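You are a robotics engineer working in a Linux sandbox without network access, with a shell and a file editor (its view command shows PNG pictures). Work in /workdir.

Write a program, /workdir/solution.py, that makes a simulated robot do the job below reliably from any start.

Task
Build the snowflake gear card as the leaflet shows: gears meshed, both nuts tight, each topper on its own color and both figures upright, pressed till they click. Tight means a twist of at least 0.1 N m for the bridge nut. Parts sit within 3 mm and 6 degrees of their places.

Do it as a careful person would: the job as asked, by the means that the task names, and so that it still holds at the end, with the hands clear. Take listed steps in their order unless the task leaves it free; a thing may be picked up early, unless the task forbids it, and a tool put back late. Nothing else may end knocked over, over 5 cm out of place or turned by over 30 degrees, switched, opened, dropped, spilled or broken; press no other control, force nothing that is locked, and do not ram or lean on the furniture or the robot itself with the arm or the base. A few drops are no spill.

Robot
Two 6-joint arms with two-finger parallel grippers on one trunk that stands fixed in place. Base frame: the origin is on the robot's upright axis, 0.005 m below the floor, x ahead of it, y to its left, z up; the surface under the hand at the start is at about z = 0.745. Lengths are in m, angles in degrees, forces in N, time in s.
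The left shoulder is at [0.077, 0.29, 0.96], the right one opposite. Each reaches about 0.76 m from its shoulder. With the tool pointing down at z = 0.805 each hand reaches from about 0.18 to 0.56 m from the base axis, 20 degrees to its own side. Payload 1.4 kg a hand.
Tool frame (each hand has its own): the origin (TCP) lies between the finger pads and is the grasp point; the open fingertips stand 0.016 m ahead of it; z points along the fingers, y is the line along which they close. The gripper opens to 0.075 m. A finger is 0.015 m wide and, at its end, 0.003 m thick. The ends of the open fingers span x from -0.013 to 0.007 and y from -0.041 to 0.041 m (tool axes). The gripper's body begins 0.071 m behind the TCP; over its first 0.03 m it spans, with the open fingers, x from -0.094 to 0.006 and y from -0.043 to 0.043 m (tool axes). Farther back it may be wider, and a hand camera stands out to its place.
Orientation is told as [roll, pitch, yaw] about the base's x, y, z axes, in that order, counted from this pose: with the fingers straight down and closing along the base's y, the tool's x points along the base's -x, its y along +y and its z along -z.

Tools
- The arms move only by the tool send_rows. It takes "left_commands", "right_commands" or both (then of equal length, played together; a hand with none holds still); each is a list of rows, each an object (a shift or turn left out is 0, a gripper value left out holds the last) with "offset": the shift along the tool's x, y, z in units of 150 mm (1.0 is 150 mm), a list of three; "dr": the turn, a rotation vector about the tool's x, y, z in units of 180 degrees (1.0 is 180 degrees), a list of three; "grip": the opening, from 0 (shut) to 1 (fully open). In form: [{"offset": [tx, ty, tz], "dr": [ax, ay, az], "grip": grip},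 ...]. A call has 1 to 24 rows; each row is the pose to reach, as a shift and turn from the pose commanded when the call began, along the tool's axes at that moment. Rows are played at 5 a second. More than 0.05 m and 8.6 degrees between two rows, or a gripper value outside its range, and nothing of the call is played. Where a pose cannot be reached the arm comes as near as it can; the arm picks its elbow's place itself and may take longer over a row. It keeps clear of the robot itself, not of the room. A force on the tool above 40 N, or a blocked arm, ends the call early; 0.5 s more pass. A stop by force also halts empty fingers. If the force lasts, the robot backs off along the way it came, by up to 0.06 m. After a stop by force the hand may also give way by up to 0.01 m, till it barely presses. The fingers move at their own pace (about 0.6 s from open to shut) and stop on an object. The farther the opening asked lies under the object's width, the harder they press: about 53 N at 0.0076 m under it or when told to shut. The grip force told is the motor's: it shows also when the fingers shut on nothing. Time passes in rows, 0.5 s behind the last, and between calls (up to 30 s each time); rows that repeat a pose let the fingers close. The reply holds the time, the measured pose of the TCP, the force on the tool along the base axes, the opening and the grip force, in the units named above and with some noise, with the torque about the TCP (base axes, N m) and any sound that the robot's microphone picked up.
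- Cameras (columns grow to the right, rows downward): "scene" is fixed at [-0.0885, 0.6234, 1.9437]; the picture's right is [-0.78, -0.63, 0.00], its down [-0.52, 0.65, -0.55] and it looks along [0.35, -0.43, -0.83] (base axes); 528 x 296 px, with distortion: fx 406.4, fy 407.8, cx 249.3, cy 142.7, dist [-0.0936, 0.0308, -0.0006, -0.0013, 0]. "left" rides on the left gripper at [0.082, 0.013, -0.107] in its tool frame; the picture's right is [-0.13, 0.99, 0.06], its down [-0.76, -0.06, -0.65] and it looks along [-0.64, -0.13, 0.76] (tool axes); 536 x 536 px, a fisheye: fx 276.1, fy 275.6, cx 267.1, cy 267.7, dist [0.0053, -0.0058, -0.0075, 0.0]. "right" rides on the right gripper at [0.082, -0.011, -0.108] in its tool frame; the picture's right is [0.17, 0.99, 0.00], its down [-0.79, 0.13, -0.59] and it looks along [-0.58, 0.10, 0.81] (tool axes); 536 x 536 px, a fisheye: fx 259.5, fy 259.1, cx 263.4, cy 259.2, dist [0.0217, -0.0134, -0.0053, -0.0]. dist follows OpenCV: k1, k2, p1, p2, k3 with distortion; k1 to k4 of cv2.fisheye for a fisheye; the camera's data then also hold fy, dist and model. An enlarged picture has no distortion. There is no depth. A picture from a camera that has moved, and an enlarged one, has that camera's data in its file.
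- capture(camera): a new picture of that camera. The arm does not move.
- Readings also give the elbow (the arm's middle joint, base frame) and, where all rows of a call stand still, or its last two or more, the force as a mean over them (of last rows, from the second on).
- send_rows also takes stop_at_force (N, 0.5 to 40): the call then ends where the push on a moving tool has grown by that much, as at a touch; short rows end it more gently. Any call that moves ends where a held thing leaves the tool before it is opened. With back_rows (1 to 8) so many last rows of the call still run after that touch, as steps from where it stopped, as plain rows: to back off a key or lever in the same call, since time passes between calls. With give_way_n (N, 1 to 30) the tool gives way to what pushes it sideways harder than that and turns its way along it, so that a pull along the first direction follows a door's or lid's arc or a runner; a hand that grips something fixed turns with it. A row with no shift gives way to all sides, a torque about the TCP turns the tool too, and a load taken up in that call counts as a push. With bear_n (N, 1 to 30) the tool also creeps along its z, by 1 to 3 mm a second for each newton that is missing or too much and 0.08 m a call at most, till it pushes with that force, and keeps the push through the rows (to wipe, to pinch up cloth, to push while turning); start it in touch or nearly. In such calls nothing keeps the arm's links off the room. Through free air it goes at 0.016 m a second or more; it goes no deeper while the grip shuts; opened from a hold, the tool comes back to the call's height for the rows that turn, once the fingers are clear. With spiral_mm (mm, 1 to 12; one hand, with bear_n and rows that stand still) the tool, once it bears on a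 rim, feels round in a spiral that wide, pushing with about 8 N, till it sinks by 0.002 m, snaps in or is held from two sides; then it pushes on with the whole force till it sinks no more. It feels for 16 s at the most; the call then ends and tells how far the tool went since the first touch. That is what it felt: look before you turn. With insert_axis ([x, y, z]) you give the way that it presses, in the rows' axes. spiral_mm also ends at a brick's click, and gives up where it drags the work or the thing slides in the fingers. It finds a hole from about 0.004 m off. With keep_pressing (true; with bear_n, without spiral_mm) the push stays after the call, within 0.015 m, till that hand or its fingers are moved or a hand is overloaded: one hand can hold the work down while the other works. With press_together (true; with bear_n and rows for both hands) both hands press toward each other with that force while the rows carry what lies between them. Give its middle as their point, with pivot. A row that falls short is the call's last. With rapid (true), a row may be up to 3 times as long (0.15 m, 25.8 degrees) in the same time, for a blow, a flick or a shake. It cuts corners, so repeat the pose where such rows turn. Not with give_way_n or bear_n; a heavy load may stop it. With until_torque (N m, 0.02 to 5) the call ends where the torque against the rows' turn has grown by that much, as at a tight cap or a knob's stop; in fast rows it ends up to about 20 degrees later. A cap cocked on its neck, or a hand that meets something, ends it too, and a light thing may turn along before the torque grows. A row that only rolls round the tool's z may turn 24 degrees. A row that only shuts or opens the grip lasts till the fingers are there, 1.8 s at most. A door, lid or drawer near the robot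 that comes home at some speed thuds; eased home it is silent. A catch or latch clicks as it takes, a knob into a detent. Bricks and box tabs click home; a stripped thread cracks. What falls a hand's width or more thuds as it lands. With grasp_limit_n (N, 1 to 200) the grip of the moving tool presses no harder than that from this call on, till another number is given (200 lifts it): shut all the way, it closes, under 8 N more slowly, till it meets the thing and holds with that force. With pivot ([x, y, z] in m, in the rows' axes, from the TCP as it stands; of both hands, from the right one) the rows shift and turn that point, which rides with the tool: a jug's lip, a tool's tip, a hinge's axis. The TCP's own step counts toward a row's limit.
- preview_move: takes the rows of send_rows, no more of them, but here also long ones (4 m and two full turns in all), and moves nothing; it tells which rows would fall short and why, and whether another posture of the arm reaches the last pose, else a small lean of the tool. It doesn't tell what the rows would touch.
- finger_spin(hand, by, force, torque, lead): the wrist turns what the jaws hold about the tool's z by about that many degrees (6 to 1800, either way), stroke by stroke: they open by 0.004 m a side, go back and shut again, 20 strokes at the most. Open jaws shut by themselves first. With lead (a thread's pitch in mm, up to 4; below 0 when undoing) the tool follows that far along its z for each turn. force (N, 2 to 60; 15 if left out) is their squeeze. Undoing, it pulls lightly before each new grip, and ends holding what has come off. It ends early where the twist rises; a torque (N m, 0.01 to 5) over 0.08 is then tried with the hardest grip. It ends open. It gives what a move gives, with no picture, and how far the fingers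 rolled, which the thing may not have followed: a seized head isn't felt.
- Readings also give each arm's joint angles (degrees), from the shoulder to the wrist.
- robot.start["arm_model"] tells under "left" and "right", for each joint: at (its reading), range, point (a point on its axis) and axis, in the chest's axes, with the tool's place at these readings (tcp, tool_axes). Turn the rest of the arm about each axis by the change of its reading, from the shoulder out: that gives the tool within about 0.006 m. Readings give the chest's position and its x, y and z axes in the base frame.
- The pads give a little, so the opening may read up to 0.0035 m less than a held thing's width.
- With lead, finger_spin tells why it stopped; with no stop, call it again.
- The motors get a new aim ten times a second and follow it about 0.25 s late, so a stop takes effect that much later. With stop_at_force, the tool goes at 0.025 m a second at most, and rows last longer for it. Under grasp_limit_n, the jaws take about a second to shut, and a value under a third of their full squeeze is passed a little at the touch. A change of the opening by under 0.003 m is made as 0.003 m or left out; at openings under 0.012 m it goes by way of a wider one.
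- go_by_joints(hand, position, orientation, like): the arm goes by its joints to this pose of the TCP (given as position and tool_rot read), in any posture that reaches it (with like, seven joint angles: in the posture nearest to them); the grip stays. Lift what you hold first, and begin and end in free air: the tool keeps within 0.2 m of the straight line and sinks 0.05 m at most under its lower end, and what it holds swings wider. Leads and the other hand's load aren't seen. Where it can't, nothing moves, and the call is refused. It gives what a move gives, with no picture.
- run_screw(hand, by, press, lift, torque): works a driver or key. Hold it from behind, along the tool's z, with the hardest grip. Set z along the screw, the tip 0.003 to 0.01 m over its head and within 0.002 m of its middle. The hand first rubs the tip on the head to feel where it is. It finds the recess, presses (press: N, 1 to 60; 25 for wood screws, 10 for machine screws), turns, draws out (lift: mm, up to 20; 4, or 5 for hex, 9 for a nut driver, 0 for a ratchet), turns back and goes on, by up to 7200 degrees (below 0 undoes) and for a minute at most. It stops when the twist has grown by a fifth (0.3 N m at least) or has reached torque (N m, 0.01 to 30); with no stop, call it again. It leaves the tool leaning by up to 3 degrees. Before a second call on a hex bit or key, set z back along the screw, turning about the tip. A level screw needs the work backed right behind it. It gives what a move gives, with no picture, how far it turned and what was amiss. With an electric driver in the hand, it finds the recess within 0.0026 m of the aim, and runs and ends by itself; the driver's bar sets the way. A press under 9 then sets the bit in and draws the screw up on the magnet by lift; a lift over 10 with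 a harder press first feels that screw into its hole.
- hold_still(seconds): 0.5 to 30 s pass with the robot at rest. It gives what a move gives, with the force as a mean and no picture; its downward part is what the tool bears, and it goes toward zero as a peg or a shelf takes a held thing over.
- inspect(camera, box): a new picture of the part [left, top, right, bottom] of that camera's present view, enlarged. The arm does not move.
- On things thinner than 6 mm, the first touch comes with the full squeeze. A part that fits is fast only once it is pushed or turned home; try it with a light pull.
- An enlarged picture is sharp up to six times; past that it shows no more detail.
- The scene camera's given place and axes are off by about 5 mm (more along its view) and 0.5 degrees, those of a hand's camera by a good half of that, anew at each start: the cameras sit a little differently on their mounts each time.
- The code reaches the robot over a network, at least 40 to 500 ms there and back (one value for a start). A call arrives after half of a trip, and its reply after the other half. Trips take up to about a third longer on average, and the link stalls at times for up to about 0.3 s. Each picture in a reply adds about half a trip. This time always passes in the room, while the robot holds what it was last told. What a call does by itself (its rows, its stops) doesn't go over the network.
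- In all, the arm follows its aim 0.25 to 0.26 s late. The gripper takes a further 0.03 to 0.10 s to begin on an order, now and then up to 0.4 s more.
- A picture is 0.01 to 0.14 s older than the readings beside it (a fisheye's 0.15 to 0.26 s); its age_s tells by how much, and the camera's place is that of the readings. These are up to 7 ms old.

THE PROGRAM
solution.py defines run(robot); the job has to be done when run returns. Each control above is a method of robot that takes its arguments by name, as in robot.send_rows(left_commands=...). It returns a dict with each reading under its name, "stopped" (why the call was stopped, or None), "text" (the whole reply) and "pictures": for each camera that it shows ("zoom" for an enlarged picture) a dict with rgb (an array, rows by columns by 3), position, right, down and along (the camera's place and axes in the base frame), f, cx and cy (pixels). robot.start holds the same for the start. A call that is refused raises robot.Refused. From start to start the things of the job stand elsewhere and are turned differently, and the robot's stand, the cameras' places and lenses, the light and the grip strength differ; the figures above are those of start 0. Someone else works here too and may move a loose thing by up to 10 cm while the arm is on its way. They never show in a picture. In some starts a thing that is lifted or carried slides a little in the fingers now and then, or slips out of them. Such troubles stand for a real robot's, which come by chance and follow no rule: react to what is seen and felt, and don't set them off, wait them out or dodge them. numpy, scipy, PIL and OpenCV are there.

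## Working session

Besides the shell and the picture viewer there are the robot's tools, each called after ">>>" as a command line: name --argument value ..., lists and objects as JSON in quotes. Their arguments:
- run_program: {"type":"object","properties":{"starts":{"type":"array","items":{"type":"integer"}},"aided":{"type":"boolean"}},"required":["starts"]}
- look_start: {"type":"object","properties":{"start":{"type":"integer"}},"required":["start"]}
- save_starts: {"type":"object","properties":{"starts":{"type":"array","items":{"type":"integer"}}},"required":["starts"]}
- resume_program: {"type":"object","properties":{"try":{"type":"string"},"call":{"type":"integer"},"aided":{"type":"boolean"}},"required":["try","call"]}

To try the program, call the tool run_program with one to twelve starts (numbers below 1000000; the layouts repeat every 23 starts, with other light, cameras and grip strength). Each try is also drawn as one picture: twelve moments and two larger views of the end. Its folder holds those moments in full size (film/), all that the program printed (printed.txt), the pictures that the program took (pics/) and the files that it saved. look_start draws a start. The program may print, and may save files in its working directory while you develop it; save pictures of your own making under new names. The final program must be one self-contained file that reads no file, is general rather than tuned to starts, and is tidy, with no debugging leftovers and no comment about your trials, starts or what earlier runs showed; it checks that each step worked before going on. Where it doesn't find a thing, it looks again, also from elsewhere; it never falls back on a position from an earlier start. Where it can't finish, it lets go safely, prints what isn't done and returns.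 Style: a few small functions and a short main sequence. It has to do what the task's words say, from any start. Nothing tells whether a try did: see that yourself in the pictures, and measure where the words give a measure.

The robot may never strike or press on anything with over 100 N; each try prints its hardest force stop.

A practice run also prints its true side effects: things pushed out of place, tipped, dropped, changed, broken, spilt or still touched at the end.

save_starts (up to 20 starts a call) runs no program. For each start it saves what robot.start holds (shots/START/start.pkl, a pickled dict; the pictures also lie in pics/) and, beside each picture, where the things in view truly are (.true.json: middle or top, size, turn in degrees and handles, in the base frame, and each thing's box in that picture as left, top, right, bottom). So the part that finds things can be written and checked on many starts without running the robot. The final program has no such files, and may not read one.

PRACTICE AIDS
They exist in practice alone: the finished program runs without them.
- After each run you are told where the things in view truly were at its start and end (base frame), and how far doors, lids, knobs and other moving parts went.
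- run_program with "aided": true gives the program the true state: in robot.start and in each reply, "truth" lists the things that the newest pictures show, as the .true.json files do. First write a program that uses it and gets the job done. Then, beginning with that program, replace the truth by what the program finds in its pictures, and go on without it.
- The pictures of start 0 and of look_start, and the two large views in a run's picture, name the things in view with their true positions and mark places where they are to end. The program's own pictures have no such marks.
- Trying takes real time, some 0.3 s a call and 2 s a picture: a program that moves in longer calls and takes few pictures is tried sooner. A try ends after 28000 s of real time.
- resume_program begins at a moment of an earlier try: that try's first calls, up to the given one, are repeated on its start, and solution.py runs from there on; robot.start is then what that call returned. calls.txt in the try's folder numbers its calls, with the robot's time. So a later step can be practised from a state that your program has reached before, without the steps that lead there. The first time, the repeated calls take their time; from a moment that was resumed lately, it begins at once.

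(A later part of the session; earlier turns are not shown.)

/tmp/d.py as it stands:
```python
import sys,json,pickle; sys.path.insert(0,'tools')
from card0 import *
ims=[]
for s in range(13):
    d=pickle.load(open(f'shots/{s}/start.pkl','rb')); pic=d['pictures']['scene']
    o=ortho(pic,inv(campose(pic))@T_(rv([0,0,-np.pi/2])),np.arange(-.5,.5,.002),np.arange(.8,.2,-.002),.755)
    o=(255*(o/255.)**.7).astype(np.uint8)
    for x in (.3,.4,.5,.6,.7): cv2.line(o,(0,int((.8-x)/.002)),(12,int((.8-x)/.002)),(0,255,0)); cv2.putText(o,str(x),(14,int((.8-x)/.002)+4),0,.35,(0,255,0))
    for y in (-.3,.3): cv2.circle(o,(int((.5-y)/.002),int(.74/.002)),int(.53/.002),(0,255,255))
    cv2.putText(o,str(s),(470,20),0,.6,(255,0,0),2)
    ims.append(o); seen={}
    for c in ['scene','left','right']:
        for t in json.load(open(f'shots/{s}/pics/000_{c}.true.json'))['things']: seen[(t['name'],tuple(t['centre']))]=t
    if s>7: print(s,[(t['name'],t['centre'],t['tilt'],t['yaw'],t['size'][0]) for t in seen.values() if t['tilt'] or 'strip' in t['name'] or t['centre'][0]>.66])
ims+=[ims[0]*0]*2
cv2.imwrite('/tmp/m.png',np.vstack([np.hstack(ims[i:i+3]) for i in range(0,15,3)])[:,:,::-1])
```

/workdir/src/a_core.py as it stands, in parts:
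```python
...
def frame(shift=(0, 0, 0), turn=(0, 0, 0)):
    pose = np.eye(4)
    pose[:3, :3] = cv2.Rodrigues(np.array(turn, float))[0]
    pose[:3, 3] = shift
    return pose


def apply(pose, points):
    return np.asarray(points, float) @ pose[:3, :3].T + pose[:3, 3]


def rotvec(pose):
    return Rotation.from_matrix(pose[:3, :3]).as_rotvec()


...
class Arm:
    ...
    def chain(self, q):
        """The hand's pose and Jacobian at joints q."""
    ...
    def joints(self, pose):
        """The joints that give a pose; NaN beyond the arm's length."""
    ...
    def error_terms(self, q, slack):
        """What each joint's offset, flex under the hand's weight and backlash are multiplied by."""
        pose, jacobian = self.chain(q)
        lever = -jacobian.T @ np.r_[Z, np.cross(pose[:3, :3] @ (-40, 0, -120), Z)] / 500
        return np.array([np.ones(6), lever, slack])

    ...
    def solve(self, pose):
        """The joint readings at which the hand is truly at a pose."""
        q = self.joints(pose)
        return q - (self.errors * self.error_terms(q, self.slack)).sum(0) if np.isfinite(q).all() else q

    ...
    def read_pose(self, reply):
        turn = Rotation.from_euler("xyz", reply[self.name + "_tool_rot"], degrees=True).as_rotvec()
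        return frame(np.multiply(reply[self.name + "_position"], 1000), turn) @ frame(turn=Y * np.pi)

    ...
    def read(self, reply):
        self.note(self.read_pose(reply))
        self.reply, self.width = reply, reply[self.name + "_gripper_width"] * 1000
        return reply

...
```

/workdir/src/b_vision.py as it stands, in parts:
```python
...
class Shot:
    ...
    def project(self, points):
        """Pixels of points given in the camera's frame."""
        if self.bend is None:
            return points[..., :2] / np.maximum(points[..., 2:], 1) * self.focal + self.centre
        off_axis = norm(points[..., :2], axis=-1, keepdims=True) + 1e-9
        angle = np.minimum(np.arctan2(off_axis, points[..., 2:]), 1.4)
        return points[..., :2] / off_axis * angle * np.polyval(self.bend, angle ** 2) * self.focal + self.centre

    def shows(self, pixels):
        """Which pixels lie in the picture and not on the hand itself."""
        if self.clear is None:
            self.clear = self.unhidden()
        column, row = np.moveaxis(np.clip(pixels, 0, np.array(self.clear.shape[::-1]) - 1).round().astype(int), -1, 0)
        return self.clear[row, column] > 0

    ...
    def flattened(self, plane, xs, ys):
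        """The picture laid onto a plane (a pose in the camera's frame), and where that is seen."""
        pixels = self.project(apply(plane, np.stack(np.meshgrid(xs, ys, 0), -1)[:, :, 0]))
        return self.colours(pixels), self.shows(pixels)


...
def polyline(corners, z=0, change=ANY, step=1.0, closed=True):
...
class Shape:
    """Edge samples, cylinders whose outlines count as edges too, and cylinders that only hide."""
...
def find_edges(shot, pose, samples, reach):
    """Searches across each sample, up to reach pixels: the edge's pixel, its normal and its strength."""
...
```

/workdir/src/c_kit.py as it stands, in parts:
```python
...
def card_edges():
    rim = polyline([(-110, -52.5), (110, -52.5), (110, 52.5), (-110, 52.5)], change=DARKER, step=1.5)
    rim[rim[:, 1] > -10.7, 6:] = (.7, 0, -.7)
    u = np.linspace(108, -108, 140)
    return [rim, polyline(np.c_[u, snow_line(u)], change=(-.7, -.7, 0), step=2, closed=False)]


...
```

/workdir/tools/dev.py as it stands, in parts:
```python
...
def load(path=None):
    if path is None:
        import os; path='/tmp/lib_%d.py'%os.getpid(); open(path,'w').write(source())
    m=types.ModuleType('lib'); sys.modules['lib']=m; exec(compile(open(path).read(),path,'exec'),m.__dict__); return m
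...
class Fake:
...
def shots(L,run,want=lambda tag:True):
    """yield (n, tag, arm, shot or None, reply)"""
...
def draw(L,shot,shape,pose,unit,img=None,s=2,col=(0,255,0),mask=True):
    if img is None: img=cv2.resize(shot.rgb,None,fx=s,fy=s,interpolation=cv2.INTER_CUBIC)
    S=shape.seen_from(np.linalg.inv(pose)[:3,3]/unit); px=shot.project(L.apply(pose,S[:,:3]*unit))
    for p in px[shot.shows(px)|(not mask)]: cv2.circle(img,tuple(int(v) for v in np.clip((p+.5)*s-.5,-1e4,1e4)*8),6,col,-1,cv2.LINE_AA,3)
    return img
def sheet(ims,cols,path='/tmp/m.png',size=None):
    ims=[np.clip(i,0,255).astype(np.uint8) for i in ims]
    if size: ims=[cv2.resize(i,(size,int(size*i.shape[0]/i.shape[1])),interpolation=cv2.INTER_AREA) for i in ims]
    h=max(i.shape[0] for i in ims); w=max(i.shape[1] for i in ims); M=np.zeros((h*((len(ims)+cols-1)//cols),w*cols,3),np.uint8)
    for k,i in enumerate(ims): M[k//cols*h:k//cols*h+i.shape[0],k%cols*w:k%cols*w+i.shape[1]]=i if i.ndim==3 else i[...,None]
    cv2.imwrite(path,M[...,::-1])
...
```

```bash
cd /workdir && cat > /tmp/g.py <<'E'
import sys; sys.path.insert(0,'/workdir/tools')
from dev import *
L=load(); inv=np.linalg.inv; O=pickle.load(open('/tmp/cal.pkl','rb')); D=L.DEG
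a=L.Arm(Fake(O[0]['start']),'left')
A=[(s,)+m for s in O for m in pickle.load(open(f'runs/012_start{s}/moves.pkl','rb')) if m[1][0] in('survey','cal','shut','park','fine')]
S=np.array([m[0]*2+(m[1]=='left') for m in A]); dq=np.array([m[5]-m[3] for m in A])/D; e=np.array([m[4]-m[5] for m in A])/D; lev=np.array([a.error_terms(m[5],np.zeros(6))[1] for m in A])
fine=np.array([m[2][0]=='fine' for m in A]); want=np.array([m[2][1]/D if m[2][0]=='fine' else d for m,d in zip(A,dq)])
for j in range(6):
    for sg in(1,-1):
        o=[]
        for lo,hi in((.15,1.5),(1.5,8),(8,200)):
            k=(want[:,j]*sg>lo)&(want[:,j]*sg<hi)
            if k.sum()>8: o.append('%.1f: n%d %.2f sd %.2f'%(lo,k.sum(),e[k,j].mean(),e[k,j].std()))
        k=want[:,j]*sg>1.5; p=np.linalg.lstsq(np.c_[np.ones(k.sum()),lev[k,j],abs(lev[k,j])*(j>2)],e[k,j],rcond=1e-6)[0]
        print(j,sg,o,p,'lev',np.percentile(lev[k,j],[5,50,95]),'per-arm sd',np.std([e[k&(S==s),j].mean() for s in set(S)]).round(2))
    k=fine&(want[:,j]==0); print('   idle mean',dq[k,j].mean().round(3),[round(dq[k&(S==s),j].mean(),2) for s in sorted(set(S))] if j==3 else '')
E
python3 /tmp/g.py | sed 's/np.float64//g'
```

```text
0 1 ['0.1: n75 0.24 sd 0.12', '1.5: n62 0.29 sd 0.09', '8.0: n74 0.27 sd 0.12'] [0.28 0.   0.  ] lev [0. 0. 0.] per-arm sd 0.05
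0 -1 ['0.1: n82 -0.25 sd 0.11', '1.5: n56 -0.26 sd 0.07', '8.0: n78 -0.25 sd 0.11'] [-0.26  0.    0.  ] lev [0. 0. 0.] per-arm sd 0.03
   idle mean -0.0 
1 1 ['0.1: n23 0.62 sd 0.23', '1.5: n79 0.72 sd 0.31', '8.0: n63 0.77 sd 0.28'] [-0.29  1.1   0.  ] lev [0.82 0.93 1.09] per-arm sd 0.12
1 -1 ['0.1: n19 -0.76 sd 0.22', '1.5: n87 -0.91 sd 0.26', '8.0: n89 -0.83 sd 0.27'] [ 0.03 -1.13  0.  ] lev [0.52 0.85 0.98] per-arm sd 0.08
   idle mean 0.006 
2 1 ['1.5: n66 0.24 sd 0.34', '8.0: n125 0.42 sd 0.28'] [ 0.73 -0.69  0.  ] lev [0.47 0.55 0.63] per-arm sd 0.11
2 -1 ['1.5: n41 -0.51 sd 0.33', '8.0: n117 -0.43 sd 0.55'] [ 0.09 -0.97  0.  ] lev [0.5  0.56 0.62] per-arm sd 0.15
   idle mean 0.012 
3 1 ['0.1: n65 0.36 sd 0.24', '1.5: n36 0.38 sd 0.36', '8.0: n135 0.33 sd 0.37'] [  0.54  16.77 -19.1 ] lev [-0.01  0.05  0.12] per-arm sd 0.12
3 -1 ['0.1: n48 -0.34 sd 0.22', '1.5: n79 -0.32 sd 0.27', '8.0: n109 -0.48 sd 0.27'] [ -0.21  16.43 -18.6 ] lev [-0.01  0.07  0.15] per-arm sd 0.11
   idle mean 0.047 [(-0.01), (0.03), (0.06), (0.11), (-0.02), (0.04), (-0.02), (0.07), (0.08), (0.11), (-0.11), (0.02), (0.15), (0.1), (0.12), (-0.07), (0.04), (0.11), (0.05), (0.07)]
4 1 ['0.1: n102 0.33 sd 0.17', '1.5: n59 0.34 sd 0.14', '8.0: n70 0.45 sd 0.16'] [  0.41 -11.15  -8.82] lev [-0.02 -0.    0.01] per-arm sd 0.06
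4 -1 ['0.1: n94 -0.32 sd 0.17', '1.5: n63 -0.36 sd 0.17', '8.0: n70 -0.47 sd 0.15'] [-0.38 -5.93 -1.24] lev [-0.01  0.    0.02] per-arm sd 0.07
   idle mean -0.009 
5 1 ['0.1: n62 0.29 sd 0.18', '1.5: n21 0.35 sd 0.11', '8.0: n130 0.43 sd 0.17'] [  0.41  55.82 173.59] lev [-0.  0.  0.] per-arm sd 0.07
5 -1 ['0.1: n79 -0.30 sd 0.18', '1.5: n20 -0.38 sd 0.12', '8.0: n130 -0.43 sd 0.15'] [ -0.42 396.61 -90.99] lev [-0. -0.  0.] per-arm sd 0.07
   idle mean 0.002 
```

```bash
cd /workdir && cat >> /tmp/g.py <<'E'
print('---')
B=np.array([.25,.78,.45,.35,.33,.30]); res=e-np.sign(want)*B
for j in (0,3,4,5):
    i=np.array([i for i in range(len(A)-2) if fine[i] and fine[i+2] and S[i]==S[i+2] and abs(want[i,j])>.15 and abs(want[i+2,j])>.15])
    same=np.sign(want[i,j])==np.sign(want[i+2,j])
    print(j,[np.corrcoef(res[k,j],res[k+2,j])[0,1].round(2) for k in(i[same],i[~same])])
for s in (0,1,2):
  Dd=pickle.load(open(f'runs/005_start{s}/log.pkl','rb'))
  for h in('left','right'):
    class R: start=Dd['start']
    a=L.Arm(R,h); E=[(a.joints(L.frame(x['p']*1000,L.rotvec(x['R']))),a.joints(a.read_pose(x['r']))) for x in Dd['log'] if x['h']==h and x['tag']!='rand' and 'p' in x]
    if s==1 and h=='left':
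        for (c0,q0),(c,q) in list(zip(E,E[1:]))[:26]: print((c-c0)/D,(q-q0)/D,(c-q)/D)
E
python3 /tmp/g.py | sed 's/np.float64//g' | sed -n '/---/,$p'
```

```text
---
0 [(0.49), (-0.25)]
3 [(0.04), (-0.0)]
4 [(0.24), (0.1)]
5 [(-0.01), (-0.29)]
[-47.94  37.79 -24.72 -43.07   0.29  19.86] [-48.1   40.06 -26.43 -42.23  -0.52  20.35] [ 0.24 -1.39  0.92 -0.82  0.21 -0.56]
[-0.2 -0.3  0.3  0.3  0.3  0.3] [-0.2  -0.62  0.85 -0.33  0.3   0.  ] [ 0.24 -1.07  0.36 -0.19  0.2  -0.27]
[-0.2 -0.3  0.3  0.3  0.3  0.3] [-0.01 -0.3   0.27  0.13  0.    0.01] [ 0.05 -1.07  0.39 -0.03  0.5   0.03]
[-0.2 -0.3  0.3  0.3  0.3  0.3] [-0.09 -0.05  0.04  0.32  0.48  0.17] [-0.07 -1.32  0.65 -0.05  0.32  0.16]
[-0.2 -0.3  0.3  0.3  0.3  0.3] [-0.06 -0.66  0.64  0.02  0.03  0.05] [-0.2  -0.96  0.31  0.24  0.59  0.4 ]
[-0.2 -0.3  0.3  0.3  0.3  0.3] [-0.15 -0.38  0.4   0.2   0.46  0.13] [-0.26 -0.88  0.22  0.34  0.42  0.57]
[-0.2 -0.3  0.3  0.3  0.3  0.3] [-0.1  -0.05  0.    0.65  0.02  0.45] [-0.36 -1.13  0.51 -0.02  0.71  0.42]
[-0.2 -0.3  0.3  0.3  0.3  0.3] [-0.35 -0.2   0.16  0.07  0.66  0.31] [-0.21 -1.23  0.66  0.21  0.35  0.41]
[-0.2 -0.3  0.3  0.3  0.3  0.3] [-0.18 -0.59  0.61  0.7   0.4   0.26] [-0.23 -0.94  0.35 -0.18  0.25  0.45]
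[ 0.2  0.3 -0.3 -0.3 -0.3 -0.3] [ 0.07  0.03  0.03 -0.26 -0.08  0.02] [-0.1  -0.67  0.02 -0.22  0.02  0.12]
[ 0.2  0.3 -0.3 -0.3 -0.3 -0.3] [ 0.12  0.04 -0.3  -0.15 -0.09 -0.02] [-0.02 -0.42  0.02 -0.37 -0.19 -0.15]
[ 0.2  0.3 -0.3 -0.3 -0.3 -0.3] [ 0.13 -0.05  0.08 -0.24 -0.14 -0.29] [ 0.06 -0.06 -0.37 -0.43 -0.34 -0.16]
[ 0.2  0.3 -0.3 -0.3 -0.3 -0.3] [ 0.02  0.05 -0.31 -0.15 -0.09 -0.21] [ 0.23  0.18 -0.36 -0.58 -0.55 -0.25]
[ 0.2  0.3 -0.3 -0.3 -0.3 -0.3] [ 0.12  0.04 -0.26 -0.49 -0.28 -0.38] [ 0.32  0.44 -0.39 -0.38 -0.57 -0.17]
[ 0.2  0.3 -0.3 -0.3 -0.3 -0.3] [ 0.21  0.04 -0.13 -0.32 -0.34 -0.27] [ 0.31  0.7  -0.57 -0.36 -0.54 -0.2 ]
[ 0.2  0.3 -0.3 -0.3 -0.3 -0.3] [ 0.23  0.19 -0.32 -0.38 -0.25 -0.3 ] [ 0.28  0.81 -0.55 -0.28 -0.58 -0.2 ]
[ 0.2  0.3 -0.3 -0.3 -0.3 -0.3] [ 0.26  0.39 -0.34 -0.05 -0.53 -0.23] [ 0.21  0.72 -0.5  -0.52 -0.35 -0.27]
[ 0.2  0.3 -0.3 -0.3 -0.3 -0.3] [ 0.18  0.24 -0.53 -0.71 -0.38 -0.34] [ 0.23  0.79 -0.28 -0.11 -0.27 -0.23]
[ 0.2  0.3 -0.3 -0.3 -0.3 -0.3] [ 0.14  0.38 -0.29  0.02 -0.07 -0.12] [ 0.28  0.71 -0.28 -0.43 -0.5  -0.41]
[ 0.2  0.3 -0.3 -0.3 -0.3 -0.3] [ 0.31  0.39 -0.43 -0.07 -0.51 -0.35] [ 0.18  0.61 -0.16 -0.66 -0.29 -0.36]
[ 0.2  0.3 -0.3 -0.3 -0.3 -0.3] [ 0.04  0.24 -0.23 -0.51 -0.03 -0.37] [ 0.34  0.67 -0.23 -0.44 -0.56 -0.29]
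[ 0.2  0.3 -0.3 -0.3 -0.3 -0.3] [ 0.33  0.45 -0.37 -0.07 -0.57 -0.28] [ 0.21  0.53 -0.16 -0.67 -0.29 -0.31]
[ 0.2  0.3 -0.3 -0.3 -0.3 -0.3] [ 0.2   0.14 -0.21 -0.42 -0.36 -0.25] [ 0.21  0.68 -0.25 -0.55 -0.23 -0.36]
[-0.2 -0.3  0.3  0.3  0.3  0.3] [-0.05 -0.01 -0.11  0.02  0.02  0.04] [ 0.06  0.4   0.16 -0.27  0.05 -0.1 ]
[-0.2 -0.3  0.3  0.3  0.3  0.3] [-0.07  0.05 -0.03  0.08  0.08 -0.03] [-0.07  0.05  0.49 -0.05  0.26  0.23]
[-0.2 -0.3  0.3  0.3  0.3  0.3] [-0.19 -0.06  0.79 -0.04  0.36  0.24] [-0.09 -0.2   0.01  0.28  0.2   0.29]
```

```bash
cd /workdir && cat > /tmp/h.py <<'E'
import sys; sys.path.insert(0,'/workdir/tools')
from dev import *
from scipy.optimize import least_squares
L=load(); inv=np.linalg.inv; O=pickle.load(open('/tmp/cal.pkl','rb')); D=L.DEG
def lines(p): return [[(6,p[3],-45),(6,p[2],-17)],[(6,p[1],-9),(6,p[0],13)],[(6,1.6,p[6]),(6,.6,p[6])],[(-5,p[4],13),(-30,p[5],-21)]]
def fingers(p,w):
    E=[]
    for s in(1,-1):
        for i,l in enumerate(lines(p)):
            if w<20 and i==3: continue
            l=(np.array(l)+(0,w/2,0))*(1,s,1); n=[14,20,5,24][i]
            E.append(L.polyline(l[::s],change=(.58,.58,.58),step=np.linalg.norm(l[1]-l[0])/n,closed=False))
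    return L.Shape(E)
p=np.array([3,7,9.5,20,0,0,16.]); cams=[]
for s in O:
    S=list(shots(L,f'012_start{s}',lambda t:t[0] in('survey','cal','shut','touch','touchzoom')))
    for h in('left','right'):
        H=[x for x in S if x[2].name==h]; op=[x[3] for x in H if x[1][0] in('survey','cal')]; m=op[0]; m.rgb=np.mean([x.rgb for x in op],0).astype(np.uint8)
        cl=[x[3] for x in H if x[1][0] in('shut','touchzoom')]
        T=inv(m.arm.mount); T,sc=L.fit(m,fingers(p,75),T,1,(14,10,6,4,2),(4,4,4,.003,.003,.003),True); cams.append([s,h,[m]+cl,T,inv(m.arm.mount)])
for it in range(4):
    obs=[]
    for c in cams:
        obs.append([(sh,)+L.find_edges(sh,c[3],fingers(p,sh.width).edges,3 if sh.bend is not None else 8) for sh in c[2]])
    def res(v):
        o=[]; F={}
        for i,(c,ob) in enumerate(zip(cams,obs)):
            d=v[7+6*i:13+6*i]; T=L.frame(d[:3],d[3:]*D)@c[4]
            for sh,e,n,st in ob:
                if sh.width not in F: F[sh.width]=fingers(v[:7],sh.width).edges
                o.append(((sh.project(L.apply(T,F[sh.width][:,:3]))-e)*n).sum(1)*np.clip(st/4,0,1)*(1 if sh.bend is not None else .3))
            o.append(d/[6,6,6,.3,.3,.3]*.3)
        return np.concatenate(o)
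    v=np.r_[p,np.concatenate([np.r_[(c[3]@inv(c[4]))[:3,3],L.rotvec(c[3]@inv(c[4]))/D] for c in cams])]
    r=least_squares(res,v,loss='soft_l1',f_scale=.3,max_nfev=6); v=r.x; p=v[:7]; print(p,np.median(abs(r.fun)))
    for i,c in enumerate(cams): d=v[7+6*i:13+6*i]; c[3]=L.frame(d[:3],d[3:]*D)@c[4]
d=v[7:].reshape(-1,6); print(d.mean(0),d.std(0))
ims=[]
for c,dd in zip(cams,d):
    x=[x for x in O[c[0]]['o'] if x['h']==c[1] and x['tag'][0]=='touch'][0]; H=inv(x['T'])@c[3]
    T,sc=L.fit(c[2][0],fingers(p,75),c[4],1,(14,10,6,4,2,2),(4,4,4,.003,.003,.003),True)
    print(c[:2],dd,'w',c[2][1].width,'tip z at touch %.2f'%L.apply(H,(7,0,16))[2],'open only',(inv(c[3])@T)[:3,3],round(sc,2))
for c in cams[:5]: ims+=[draw(L,c[2][0],fingers(p,75),c[3],1,s=3,mask=False)[600:1150,350:1250],draw(L,c[2][2],fingers(p,0),c[3],1,s=1,mask=False)]
sheet([np.hstack([a[:536],b]) for a,b in zip(ims[:6:2],ims[1::2])],1)
pickle.dump({(c[0],c[1]):inv(c[3]) for c in cams},open('/tmp/mount.pkl','wb'))
E
python3 /tmp/h.py
```

```text
[ 1.2   4.96  6.38 17.55 -0.15 -0.21 10.11] 0.3471382920738325
[ 0.65  4.6   5.5  17.   -0.15 -0.37  8.12] 0.2775618919337388
[ 0.99  5.07  6.58 18.01 -0.64 -0.9  10.41] 0.2583827927781633
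[ 0.79  4.84  5.99 17.55 -0.53 -0.64  9.07] 0.2063534788622523
[ 0.71 -3.83  0.57 -0.36 -0.34  0.23] [2.08 1.56 3.16 0.23 0.18 0.24]
[0, 'left'] [ 0.3  -2.78 -6.57 -0.18  0.04  0.4 ] w 0.0 tip z at touch -4.98 open only [ 0.05 -0.2   0.14] 0.89
[0, 'right'] [ 3.58 -5.06 -3.96 -0.09 -0.23  0.31] w 0.0 tip z at touch -5.63 open only [-0.06 -0.19  0.28] 0.9
[1, 'left'] [-0.25 -4.88  1.84 -0.54 -0.22  0.04] w 0.0 tip z at touch -6.40 open only [ 0.24 -0.12 -0.13] 0.93
[1, 'right'] [ 1.92 -3.6   3.25 -0.53 -0.32 -0.19] w 0.0 tip z at touch -5.17 open only [ 0.18 -0.09  0.08] 0.83
[2, 'left'] [-1.2  -4.37 -2.73 -0.29 -0.04  0.09] w 0.0 tip z at touch -5.13 open only [ 0.08 -0.11  0.08] 0.91
[2, 'right'] [ 1.19 -4.42 -0.66 -0.19 -0.41 -0.03] w 0.0 tip z at touch -5.08 open only [ 0.05 -0.14 -0.1 ] 0.9
[3, 'left'] [-4.2  -6.88  2.28 -0.64 -0.69  0.31] w 0.0 tip z at touch -5.73 open only [ 0.38 -0.28 -0.29] 0.88
[3, 'right'] [ 2.96 -4.12  0.   -0.2  -0.31  0.22] w 0.0 tip z at touch -5.23 open only [-0.02 -0.21  0.16] 0.9
[4, 'left'] [ 1.48 -2.76 -3.6  -0.46 -0.33  0.39] w 0.0 tip z at touch -5.53 open only [ 0.25 -0.3  -0.06] 0.89
[4, 'right'] [-0.01 -3.76  1.73 -0.26 -0.46  0.58] w 0.0 tip z at touch -5.50 open only [ 0.02 -0.39  0.34] 0.86
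[6, 'left'] [-2.25 -3.5   4.22 -0.59 -0.17  0.57] w 0.0 tip z at touch -5.05 open only [ 0.36 -0.3  -0.4 ] 0.87
[6, 'right'] [ 2.01 -5.75 -1.77  0.09 -0.53  0.16] w 0.0 tip z at touch -5.49 open only [ 0.   -0.22 -0.01] 0.89
[7, 'left'] [-3.53 -3.4   0.01 -0.67 -0.23  0.15] w 0.0 tip z at touch -4.74 open only [ 0.22 -0.15 -0.15] 0.91
[7, 'right'] [ 2.05  0.64  2.06 -0.11 -0.68  0.18] w 0.0 tip z at touch -5.66 open only [-0.06 -0.27  0.09] 0.89
[8, 'left'] [ 2.36 -2.54  4.42 -0.44 -0.42  0.37] w 0.0 tip z at touch -4.99 open only [ 0.29 -0.28 -0.13] 0.91
[8, 'right'] [ 1.97 -5.26  5.27 -0.11 -0.31 -0.18] w 0.0 tip z at touch -5.54 open only [ 0.12 -0.06 -0.26] 0.94
[10, 'left'] [ 0.26 -2.57  3.47 -0.64 -0.49  0.11] w 0.0 tip z at touch -5.04 open only [ 0.11 -0.22  0.14] 0.89
[10, 'right'] [ 2.33 -2.17 -2.46 -0.29 -0.31 -0.08] w 0.0 tip z at touch -5.18 open only [-0.12 -0.07  0.48] 0.88
[11, 'left'] [ 0.48 -4.38  3.64 -0.81 -0.35  0.47] w 0.0 tip z at touch -4.93 open only [ 0.39 -0.27 -0.34] 0.86
[11, 'right'] [ 2.72 -4.99  0.86 -0.31 -0.39  0.67] w 0.0 tip z at touch -5.08 open only [-0.03 -0.37  0.37] 0.8
```

View /tmp/m.png

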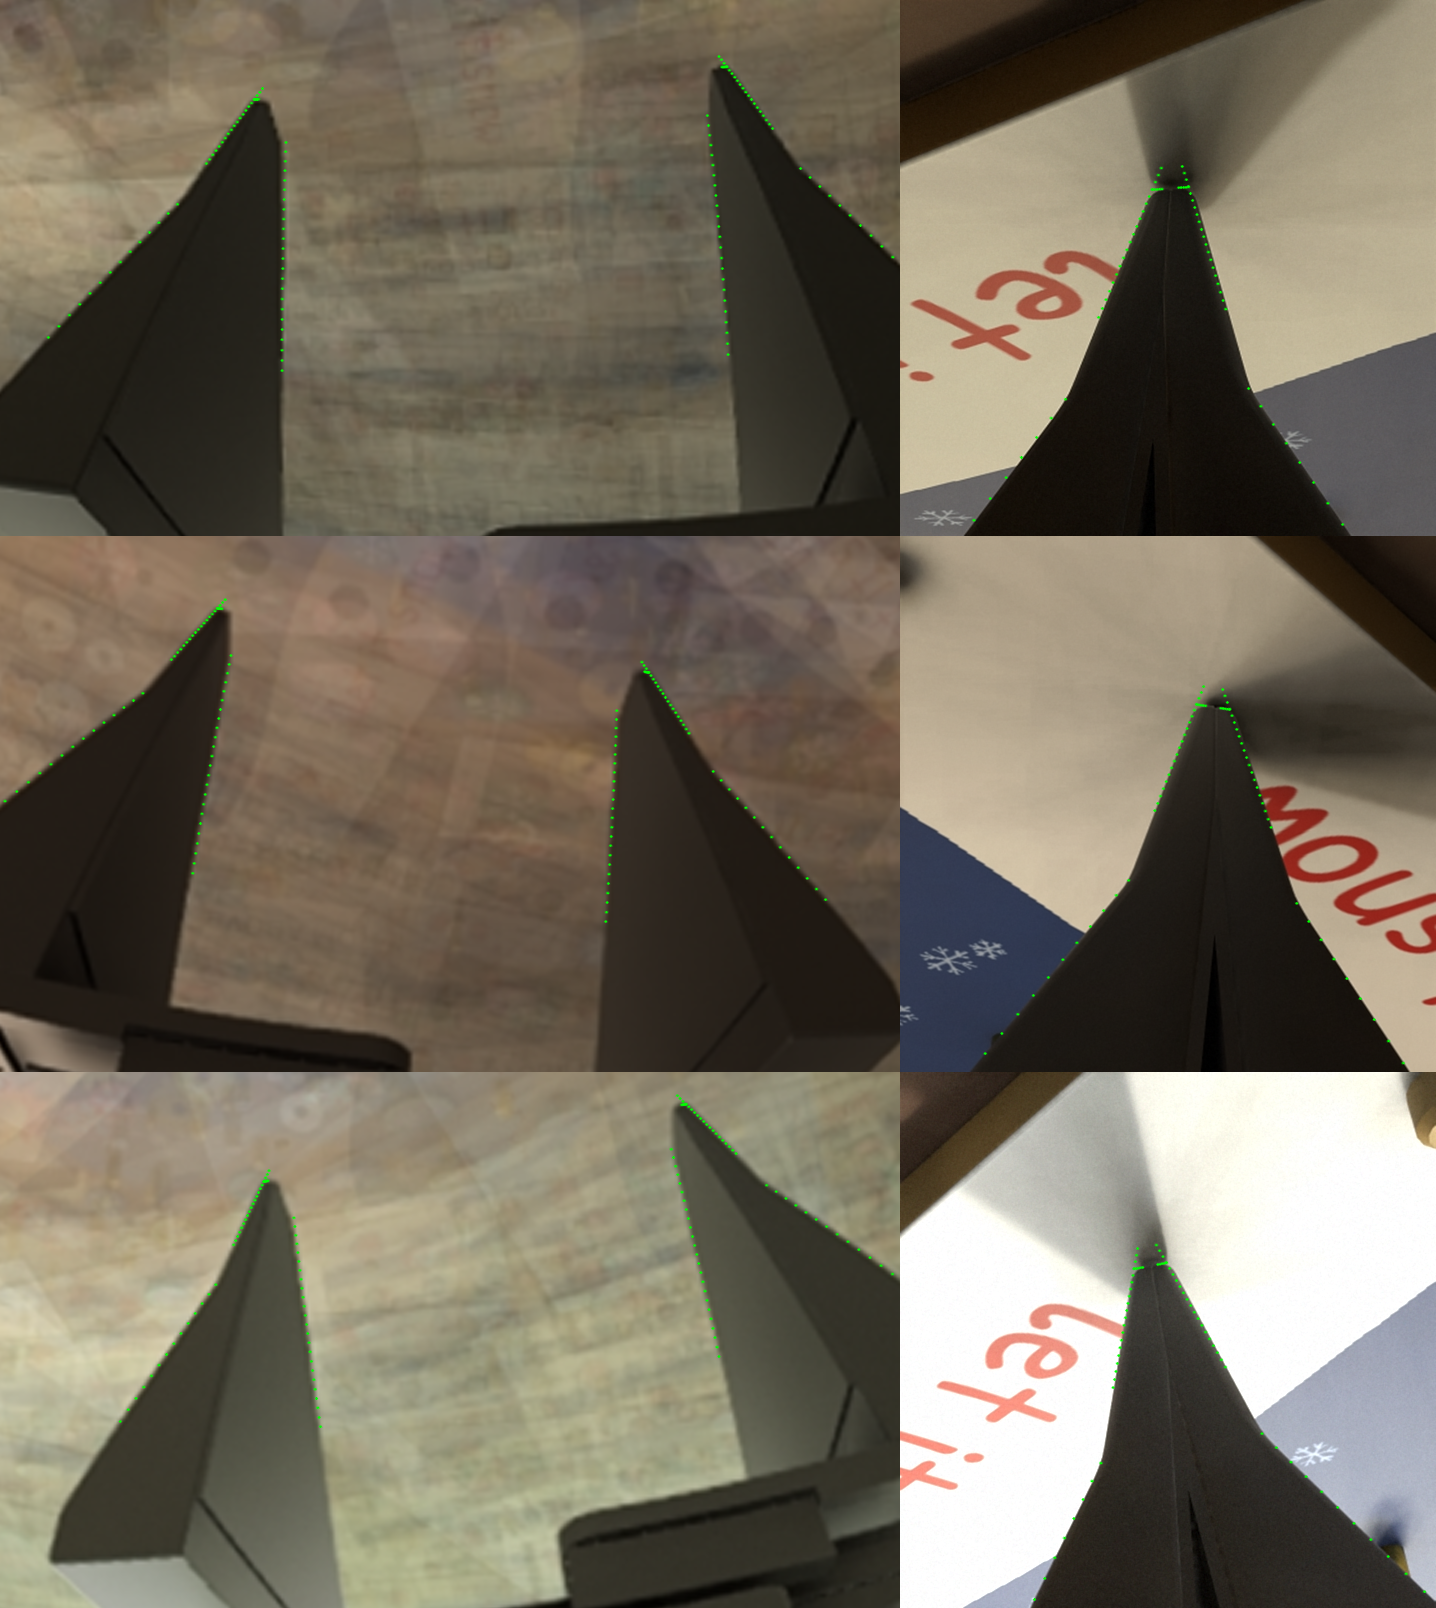

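```bash
cd /workdir && python3 - <<'E'
s=open('/tmp/h.py').read()
s=s.replace("[(6,1.6,p[6]),(6,.6,p[6])],[(-5,p[4],13),(-30,p[5],-21)]]","[(6,1.6,15.6),(6,.6,15.6)],[(-5,p[4],13),(-30,p[5],-21)],[(4,p[6],16),(-1,p[6],16)]]").replace("i==3","i>=3").replace("[14,20,5,24]","[14,16,10,20,5]")
s=s.replace("p=np.array([3,7,9.5,20,0,0,16.])","p=np.array([2.2,6.2,8.5,20,-.2,-.2,0.])").replace("range(4)","range(6)").replace("(6,p[1],-9)","(6,p[1],-7)").replace("sheet([np.hstack([a[:536],b]) for a,b in zip(ims[:6:2],ims[1::2])],1)","sheet([np.hstack([a[:536],b]) for a,b in zip(ims[:2:2],ims[1::2])],1)")
open('/tmp/h.py','w').write(s)
E
python3 /tmp/h.py | cut -c1-120
```

```text
[ 2.03  5.58  8.14 19.68 -0.54 -0.6   0.54] 0.46915776082852956
[ 1.94  5.48  8.14 19.56 -1.16 -1.34 -0.26] 0.33238222046622135
[ 1.94  5.52  8.58 20.3  -1.58 -1.56 -0.81] 0.28200957148705275
[ 2.02  5.58  8.68 20.4  -1.59 -1.53 -0.85] 0.2388545744039396
[ 2.04  5.6   8.71 20.43 -1.61 -1.55 -0.89] 0.2287039416801353
[ 2.07  5.62  8.76 20.48 -1.62 -1.55 -0.92] 0.22800725254959744
[ 0.55  0.8  -4.57 -0.15 -0.28  0.19] [2.51 1.58 3.1  0.23 0.26 0.24]
[0, 'left'] [ -0.68   1.72 -11.49  -0.08   0.29   0.36] w 0.0 tip z at touch 0.83 open only [ 0.03 -0.12  0.16] 0.8
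[0, 'right'] [ 3.93 -0.67 -9.23  0.13 -0.38  0.32] w 0.0 tip z at touch 0.40 open only [-0.24 -0.22  0.55] 0.8
[1, 'left'] [ 0.11 -0.28 -3.23 -0.37 -0.16  0.02] w 0.0 tip z at touch -0.32 open only [ 0.14 -0.11 -0.02] 0.99
[1, 'right'] [ 2.39  1.12 -1.82 -0.34 -0.34 -0.18] w 0.0 tip z at touch 0.74 open only [ 0.09 -0.14  0.17] 0.89
[2, 'left'] [-2.07  0.3  -7.89 -0.06  0.17  0.01] w 0.0 tip z at touch 0.74 open only [-0.05 -0.05  0.25] 0.92
[2, 'right'] [ 1.21  0.37 -5.54 -0.06 -0.4  -0.05] w 0.0 tip z at touch 1.05 open only [-0.03 -0.17  0.05] 0.93
[3, 'left'] [-5.97 -2.09 -2.97 -0.41 -0.23  0.23] w 0.0 tip z at touch 0.22 open only [ 0.24 -0.11 -0.26] 0.78
[3, 'right'] [ 3.13  0.27 -5.27 -0.04 -0.4   0.21] w 0.0 tip z at touch 0.64 open only [-0.14 -0.21  0.39] 0.88
[4, 'left'] [ 1.38  2.12 -8.49 -0.2  -0.06  0.39] w 0.0 tip z at touch 0.57 open only [ 0.1  -0.19  0.17] 0.89
[4, 'right'] [ 0.24  0.82 -3.28 -0.07 -0.5   0.55] w 0.0 tip z at touch 0.44 open only [-0.03 -0.34  0.29] 0.89
[6, 'left'] [-2.39  0.69 -1.06 -0.49 -0.07  0.44] w 0.0 tip z at touch 0.81 open only [ 0.21 -0.17 -0.28] 0.88
[6, 'right'] [ 2.04 -1.2  -7.01  0.24 -0.65  0.14] w 0.0 tip z at touch 0.42 open only [-0.09 -0.23  0.16] 0.85
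[7, 'left'] [-3.91  1.36 -5.38 -0.35 -0.03  0.07] w 0.0 tip z at touch 1.16 open only [ 0.06 -0.08 -0.02] 0.93
[7, 'right'] [ 2.61  5.28 -2.96  0.1  -0.8   0.16] w 0.0 tip z at touch 0.24 open only [-0.14 -0.28  0.23] 0.88
[8, 'left'] [ 1.31  1.78 -0.85 -0.26 -0.2   0.3 ] w 0.0 tip z at touch 0.81 open only [ 0.18 -0.19 -0.04] 0.95
[8, 'right'] [ 2.44 -0.56 -0.06  0.2  -0.47 -0.18] w 0.0 tip z at touch 0.48 open only [-0.02 -0.12 -0.01] 0.88
[10, 'left'] [-0.04  2.07 -1.78 -0.38 -0.31  0.04] w 0.0 tip z at touch 0.98 open only [ 0.   -0.16  0.23] 0.97
[10, 'right'] [ 2.74  2.84 -7.21 -0.04 -0.44 -0.09] w 0.0 tip z at touch 0.92 open only [-0.23 -0.12  0.57] 0.78
[11, 'left'] [-0.61  0.63 -1.27 -0.55 -0.1   0.43] w 0.0 tip z at touch 1.05 open only [ 0.2  -0.16 -0.12] 0.85
[11, 'right'] [ 3.09 -0.65 -4.71  0.03 -0.52  0.72] w 0.0 tip z at touch 0.89 open only [-0.1  -0.37  0.17] 0.8
```

View /tmp/m.png

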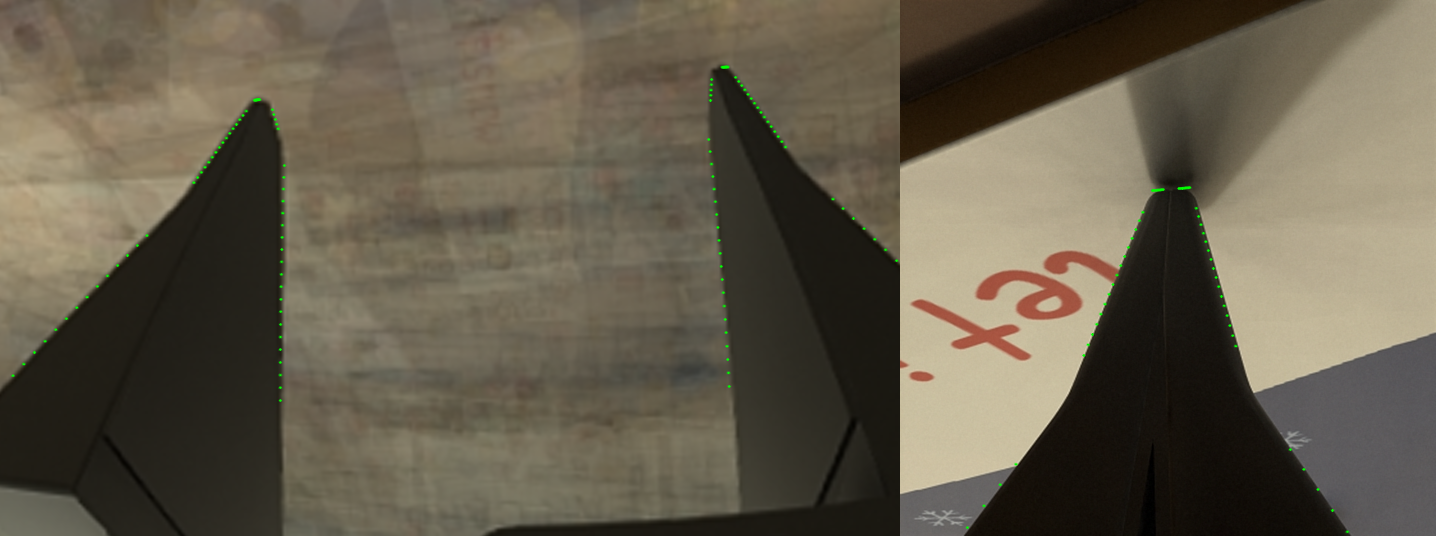

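```bash
cd /workdir && python3 - <<'E'
s=open('/tmp/h.py').read()
s=s.replace("[(4,p[6],16),(-1,p[6],16)]","[(4,0.1,16),(-1,0.1,16)]").replace("(0,w/2,0)","(0,w/2 if w>20 else p[6],0)").replace("p=np.array([2.2,6.2,8.5,20,-.2,-.2,0.])","p=np.array([3.1,6.7,10,22,-.6,-.6,-1.])")
open('/tmp/h.py','w').write(s)
E
python3 /tmp/h.py | cut -c1-120 | sed -n '5,12p'
cat > /tmp/i.py <<'E'
import sys; sys.path.insert(0,'/workdir/tools')
from dev import *
from scipy.optimize import least_squares
L=load(); inv=np.linalg.inv; O=pickle.load(open('/tmp/cal.pkl','rb')); D=L.DEG; MT=pickle.load(open('/tmp/mount.pkl','rb')); out={}; V=[]
for s in O:
  for h in('left','right'):
    a=L.Arm(Fake(O[s]['start']),h); M=MT[s,h]; F=[x for x in O[s]['o'] if x['h']==h and x['tag'][0] in('survey','cal') and x['sc']>.6 and x['tag']!=('survey',1) and x['tag']!=('survey',0)]
    def res(v,full=False):
        C=L.frame(v[:3],(0,0,v[3]*D)); E=v[5:23].reshape(3,6)*D; o=[]
        for x in F:
            T=x['T'].copy(); T[:3,3]*=1+v[4]/100; P=a.chain(x['q']+(E*x['terms']).sum(0))[0]; e=inv(P)@C@inv(T)@inv(M)@L.frame(v[23:26],v[26:29]*D)
            o.append(np.r_[P[:3,:3]@e[:3,3],L.rotvec(e)/D])
        o=np.array(o)
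        return o if full else np.r_[(o/[.5,.5,.5,.12,.12,.12]).ravel(),v[5:11]/3,v[11:17]/3,v[17:23]/.3,v[23:26]/1.5,v[26:29]/.3]
    v=least_squares(res,np.r_[500,0,755,-90,np.zeros(25)]).x; V.append(v); out[s,h]=v
    t=[x for x in O[s]['o'] if x['h']==h and x['tag'][0]=='touch'][0]
    print(s,h[0],v[:4].round(1),'k%% %.2f'%v[4],'rms',res(v,True).std(0),'tip %.2f'%L.apply(inv(t['T'])@inv(M),(7,0,16))[2])
V=np.array(V)
for n,sl in(('k',slice(4,5)),('off',slice(5,11)),('flex',slice(11,17)),('lash',slice(17,23)),('mount',slice(23,29))): print(n,V[:,sl].mean(0),V[:,sl].std(0))
pickle.dump(out,open('/tmp/calv.pkl','wb'))
E
python3 /tmp/i.py
```

```text
[ 3.03  6.58  9.49 21.2  -0.69 -0.65 -0.97] 0.23853102337459547
[ 3.02  6.57  9.47 21.18 -0.69 -0.65 -0.97] 0.2401596042744199
[ 0.57  0.06 -0.78 -0.18 -0.29  0.18] [2.46 1.66 3.21 0.26 0.27 0.24]
[0, 'left'] [-0.53  0.81 -8.05 -0.22  0.29  0.34] w 0.0 tip z at touch -0.99 open only [ 0.1  -0.09 -0.07] 0.78
[0, 'right'] [ 3.86 -1.23 -5.63  0.09 -0.36  0.31] w 0.0 tip z at touch -1.83 open only [-0.12 -0.23  0.11] 0.85
[1, 'left'] [ 0.14 -1.12  0.65 -0.45 -0.16  0.01] w 0.0 tip z at touch -2.67 open only [ 0.19 -0.1  -0.26] 0.99
[1, 'right'] [ 2.02 -0.21  1.92 -0.61 -0.32 -0.26] w 0.0 tip z at touch -1.35 open only [ 0.18 -0.12  0.07] 0.81
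[2, 'left'] [-1.81  0.07 -3.96  0.2   0.15  0.02] w 0.0 tip z at touch -1.64 open only [-0.03 -0.07 -0.36] 0.9
0 l [503.3  46.9 761.4 -92.2] k% 1.44 rms [0.45 0.51 0.38 0.18 0.1  0.05] tip -0.99
0 r [485.6  64.7 763.8 -92.5] k% 1.42 rms [0.68 0.69 0.88 0.22 0.22 0.18] tip -1.83
1 l [457.9 -26.1 764.1 -89.1] k% 1.50 rms [1.54 0.97 1.14 0.5  0.46 0.33] tip -2.67
1 r [475.2 -21.9 754.9 -88.7] k% 1.19 rms [0.51 0.59 0.67 0.2  0.12 0.15] tip -1.35
2 l [550.7 -20.4 764.4 -86.1] k% 1.23 rms [0.74 0.82 0.59 0.24 0.15 0.14] tip -1.64
2 r [539.2 -25.2 759.5 -87.4] k% 1.84 rms [0.86 1.25 0.53 0.29 0.15 0.16] tip -1.30
3 l [544.8   6.4 797.4 -83.7] k% 3.34 rms [3.75 2.53 6.15 0.45 0.78 0.2 ] tip -1.90
3 r [561.7  14.7 754.7 -84.8] k% 1.45 rms [0.52 0.85 0.73 0.25 0.14 0.19] tip -1.29
4 l [491.1 -14.4 757.  -92.1] k% 3.43 rms [1.34 1.79 1.22 0.28 0.36 0.19] tip -2.06
4 r [510.9   8.4 755.2 -93.2] k% 1.71 rms [0.61 0.7  0.55 0.26 0.15 0.17] tip -1.50
6 l [549.7  11.8 759.6 -86.1] k% 1.15 rms [0.92 0.85 0.58 0.28 0.22 0.18] tip -1.29
6 r [551.7  18.6 756.2 -85.4] k% 1.30 rms [0.28 0.52 0.56 0.22 0.12 0.17] tip -1.40
7 l [505.4  64.3 770.  -92.8] k% 1.48 rms [1.51 1.53 2.33 0.4  0.58 0.16] tip -1.25
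7 r [500.3  76.6 759.5 -92.2] k% 1.72 rms [0.67 0.83 0.7  0.29 0.27 0.27] tip -1.66
8 l [425.   55.2 751.9 -92.1] k% 1.50 rms [0.64 0.8  1.03 0.26 0.18 0.22] tip -1.52
8 r [414.2  60.8 763.7 -90.8] k% 1.98 rms [0.76 0.93 1.49 0.19 0.36 0.23] tip -2.12
10 l [538.9 -16.6 753.8 -87.4] k% 1.61 rms [0.58 0.68 0.47 0.23 0.17 0.11] tip -1.64
10 r [519.3 -37.6 758.9 -84.8] k% 3.00 rms [1.18 1.12 0.91 0.28 0.11 0.09] tip -1.59
11 l [423.5  39.8 768.7 -96.8] k% 0.87 rms [0.7  0.94 0.84 0.31 0.15 0.09] tip -1.50
11 r [417.7  57.3 770.3 -97.7] k% 1.26 rms [0.42 0.57 0.62 0.12 0.16 0.18] tip -1.47
k [1.72] [0.69]
off [ 0.   -0.5  -2.31  0.48 -0.48 -0.01] [0.   1.94 1.51 2.45 1.27 1.53]
flex [0.   0.28 2.84 0.13 3.24 0.01] [0.   1.8  2.2  2.88 2.69 0.02]
lash [-0.18 -0.03  0.03  0.01 -0.02 -0.08] [0.03 0.08 0.07 0.13 0.05 0.04]
mount [ 0.54  0.21  1.31 -0.04  0.05  0.  ] [1.34 1.45 2.29 0.22 0.24 0.04]
```

```bash
cd /workdir && cat > /tmp/j.py <<'E'
import sys; sys.path.insert(0,'/workdir/tools')
from dev import *
from scipy.optimize import least_squares
L=load(); inv=np.linalg.inv; O=pickle.load(open('/tmp/cal.pkl','rb')); D=L.DEG
base=L.card_edges(); nr=len(base[0]); E0=np.vstack(base); white=np.r_[base[0][:,1]<-10.7,np.ones(len(base[1]),bool)]
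def model(p):
    E=E0.copy(); E[:nr,1]*=p[0]/52.5; u=E[nr:,0]; E[nr:,1]=p[1]+p[2]*np.cos((u-p[3])*2*np.pi/p[4]); return E
ims=[]; out={}
for s in O:
    k=O[s]['k']; by={x['n']:x for x in O[s]['o']}
    S=[(x[3],by[x[0]]['T'],x[0]) for x in shots(L,f'012_start{s}',lambda t:t[0]=='cal' or t in(('survey',3),('survey',4)))]
    p=np.array([52.5,-10.7,3.15,0,146.67,0,0]); Ts=[x[1] for x in S]
    for it in range(3):
        E=model(p); A=np.zeros((7,7)); b=np.zeros(7); st=[]; R=[]
        for (sh,_,_),T in zip(S,Ts):
            Ts_=T@np.diag([k,k,k,1]); e,n,g=L.find_edges(sh,Ts_,E,2); ok=sh.shows(e)&(g>1.5)
            f=lambda T,p:((sh.project(L.apply(T,model(p)[:,:3]*k))-e)*n).sum(1)+white*p[5+(sh.arm.side<0)]
            r=f(T,p); Jp=np.array([(f(T,p+d*1e-3)-r)*1e3 for d in np.eye(7)]).T; Jt=np.array([(f(T@L.frame(d[:3]*1e-3,d[3:]*1e-5),p)-r) for d in np.eye(6)]).T*[1e3,1e3,1e3,1e5,1e5,1e5]
            w=ok/(1+(r/[1,.5,.3][it])**2)**2; H=inv(Jt.T*w@Jt); B=Jt.T*w@Jp; gt=Jt.T@(w*r)
            A+=Jp.T*w@Jp-B.T@H@B; b+=Jp.T@(w*r)-B.T@H@gt; st.append((H,B,gt)); R.append(np.where(ok,r,np.nan))
        dp=-np.linalg.solve(A,b); p=p+dp
        for i,(H,B,gt) in enumerate(st): d=-H@(gt+B@dp); Ts[i]=Ts[i]@L.frame(d[:3],d[3:])
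    R=np.array(R); far=(E0[:,1]>52); near=E0[:,1]<-52; side=(abs(E0[:,0])>109.9)&~white
    print(s,p,'mad',[np.nanmedian(abs(R[:,m])).round(2).item() for m in(far,near,side,np.arange(len(E0))>=nr)])
    out[s]={x[2]:T for x,T in zip(S,Ts)}
    if s in(0,1,7,8):
        for z in (0,):
            F=[sh.flattened(T@L.frame((0,0,z*k)),np.arange(-115,115,.25)*k,np.arange(58,-58,-.25)*k) for (sh,_,_),T in zip(S,Ts)]
            ims.append(np.nanmedian([np.where(m[...,None],f,np.nan) for f,m in F],0))
sheet(ims,2); pickle.dump(out,open('/tmp/cardT.pkl','wb'))
E
python3 /tmp/j.py
```

```text
0 [ 52.54 -10.51   3.17  -0.02 146.75   0.07   0.22] mad [0.06, 0.04, 0.1, 0.06]
1 [ 52.57 -10.56   3.17  -0.06 146.6    0.53   0.19] mad [0.06, 0.05, 0.09, 0.07]
2 [ 52.61 -10.48   3.17   0.02 146.6    0.1    0.2 ] mad [0.08, 0.05, 0.1, 0.07]
3 [ 52.61 -10.48   3.16  -0.   146.59   0.12   0.19] mad [0.08, 0.04, 0.11, 0.06]
4 [ 52.55 -10.46   3.16  -0.01 146.7    0.16   0.12] mad [0.08, 0.04, 0.1, 0.06]
6 [ 52.64 -10.54   3.16  -0.1  146.41   0.16   0.12] mad [0.1, 0.05, 0.11, 0.07]
7 [ 52.55 -10.44   3.16  -0.   146.67   0.31   0.28] mad [0.09, 0.05, 0.12, 0.06]
8 [ 52.55 -10.56   3.16  -0.   146.72   0.14   0.38] mad [0.08, 0.04, 0.09, 0.06]
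10 [ 52.61 -10.59   3.15  -0.07 146.29   0.17   0.1 ] mad [0.07, 0.05, 0.08, 0.08]
11 [ 52.62 -10.49   3.17  -0.04 146.6    0.18   0.09] mad [0.07, 0.04, 0.11, 0.06]
```

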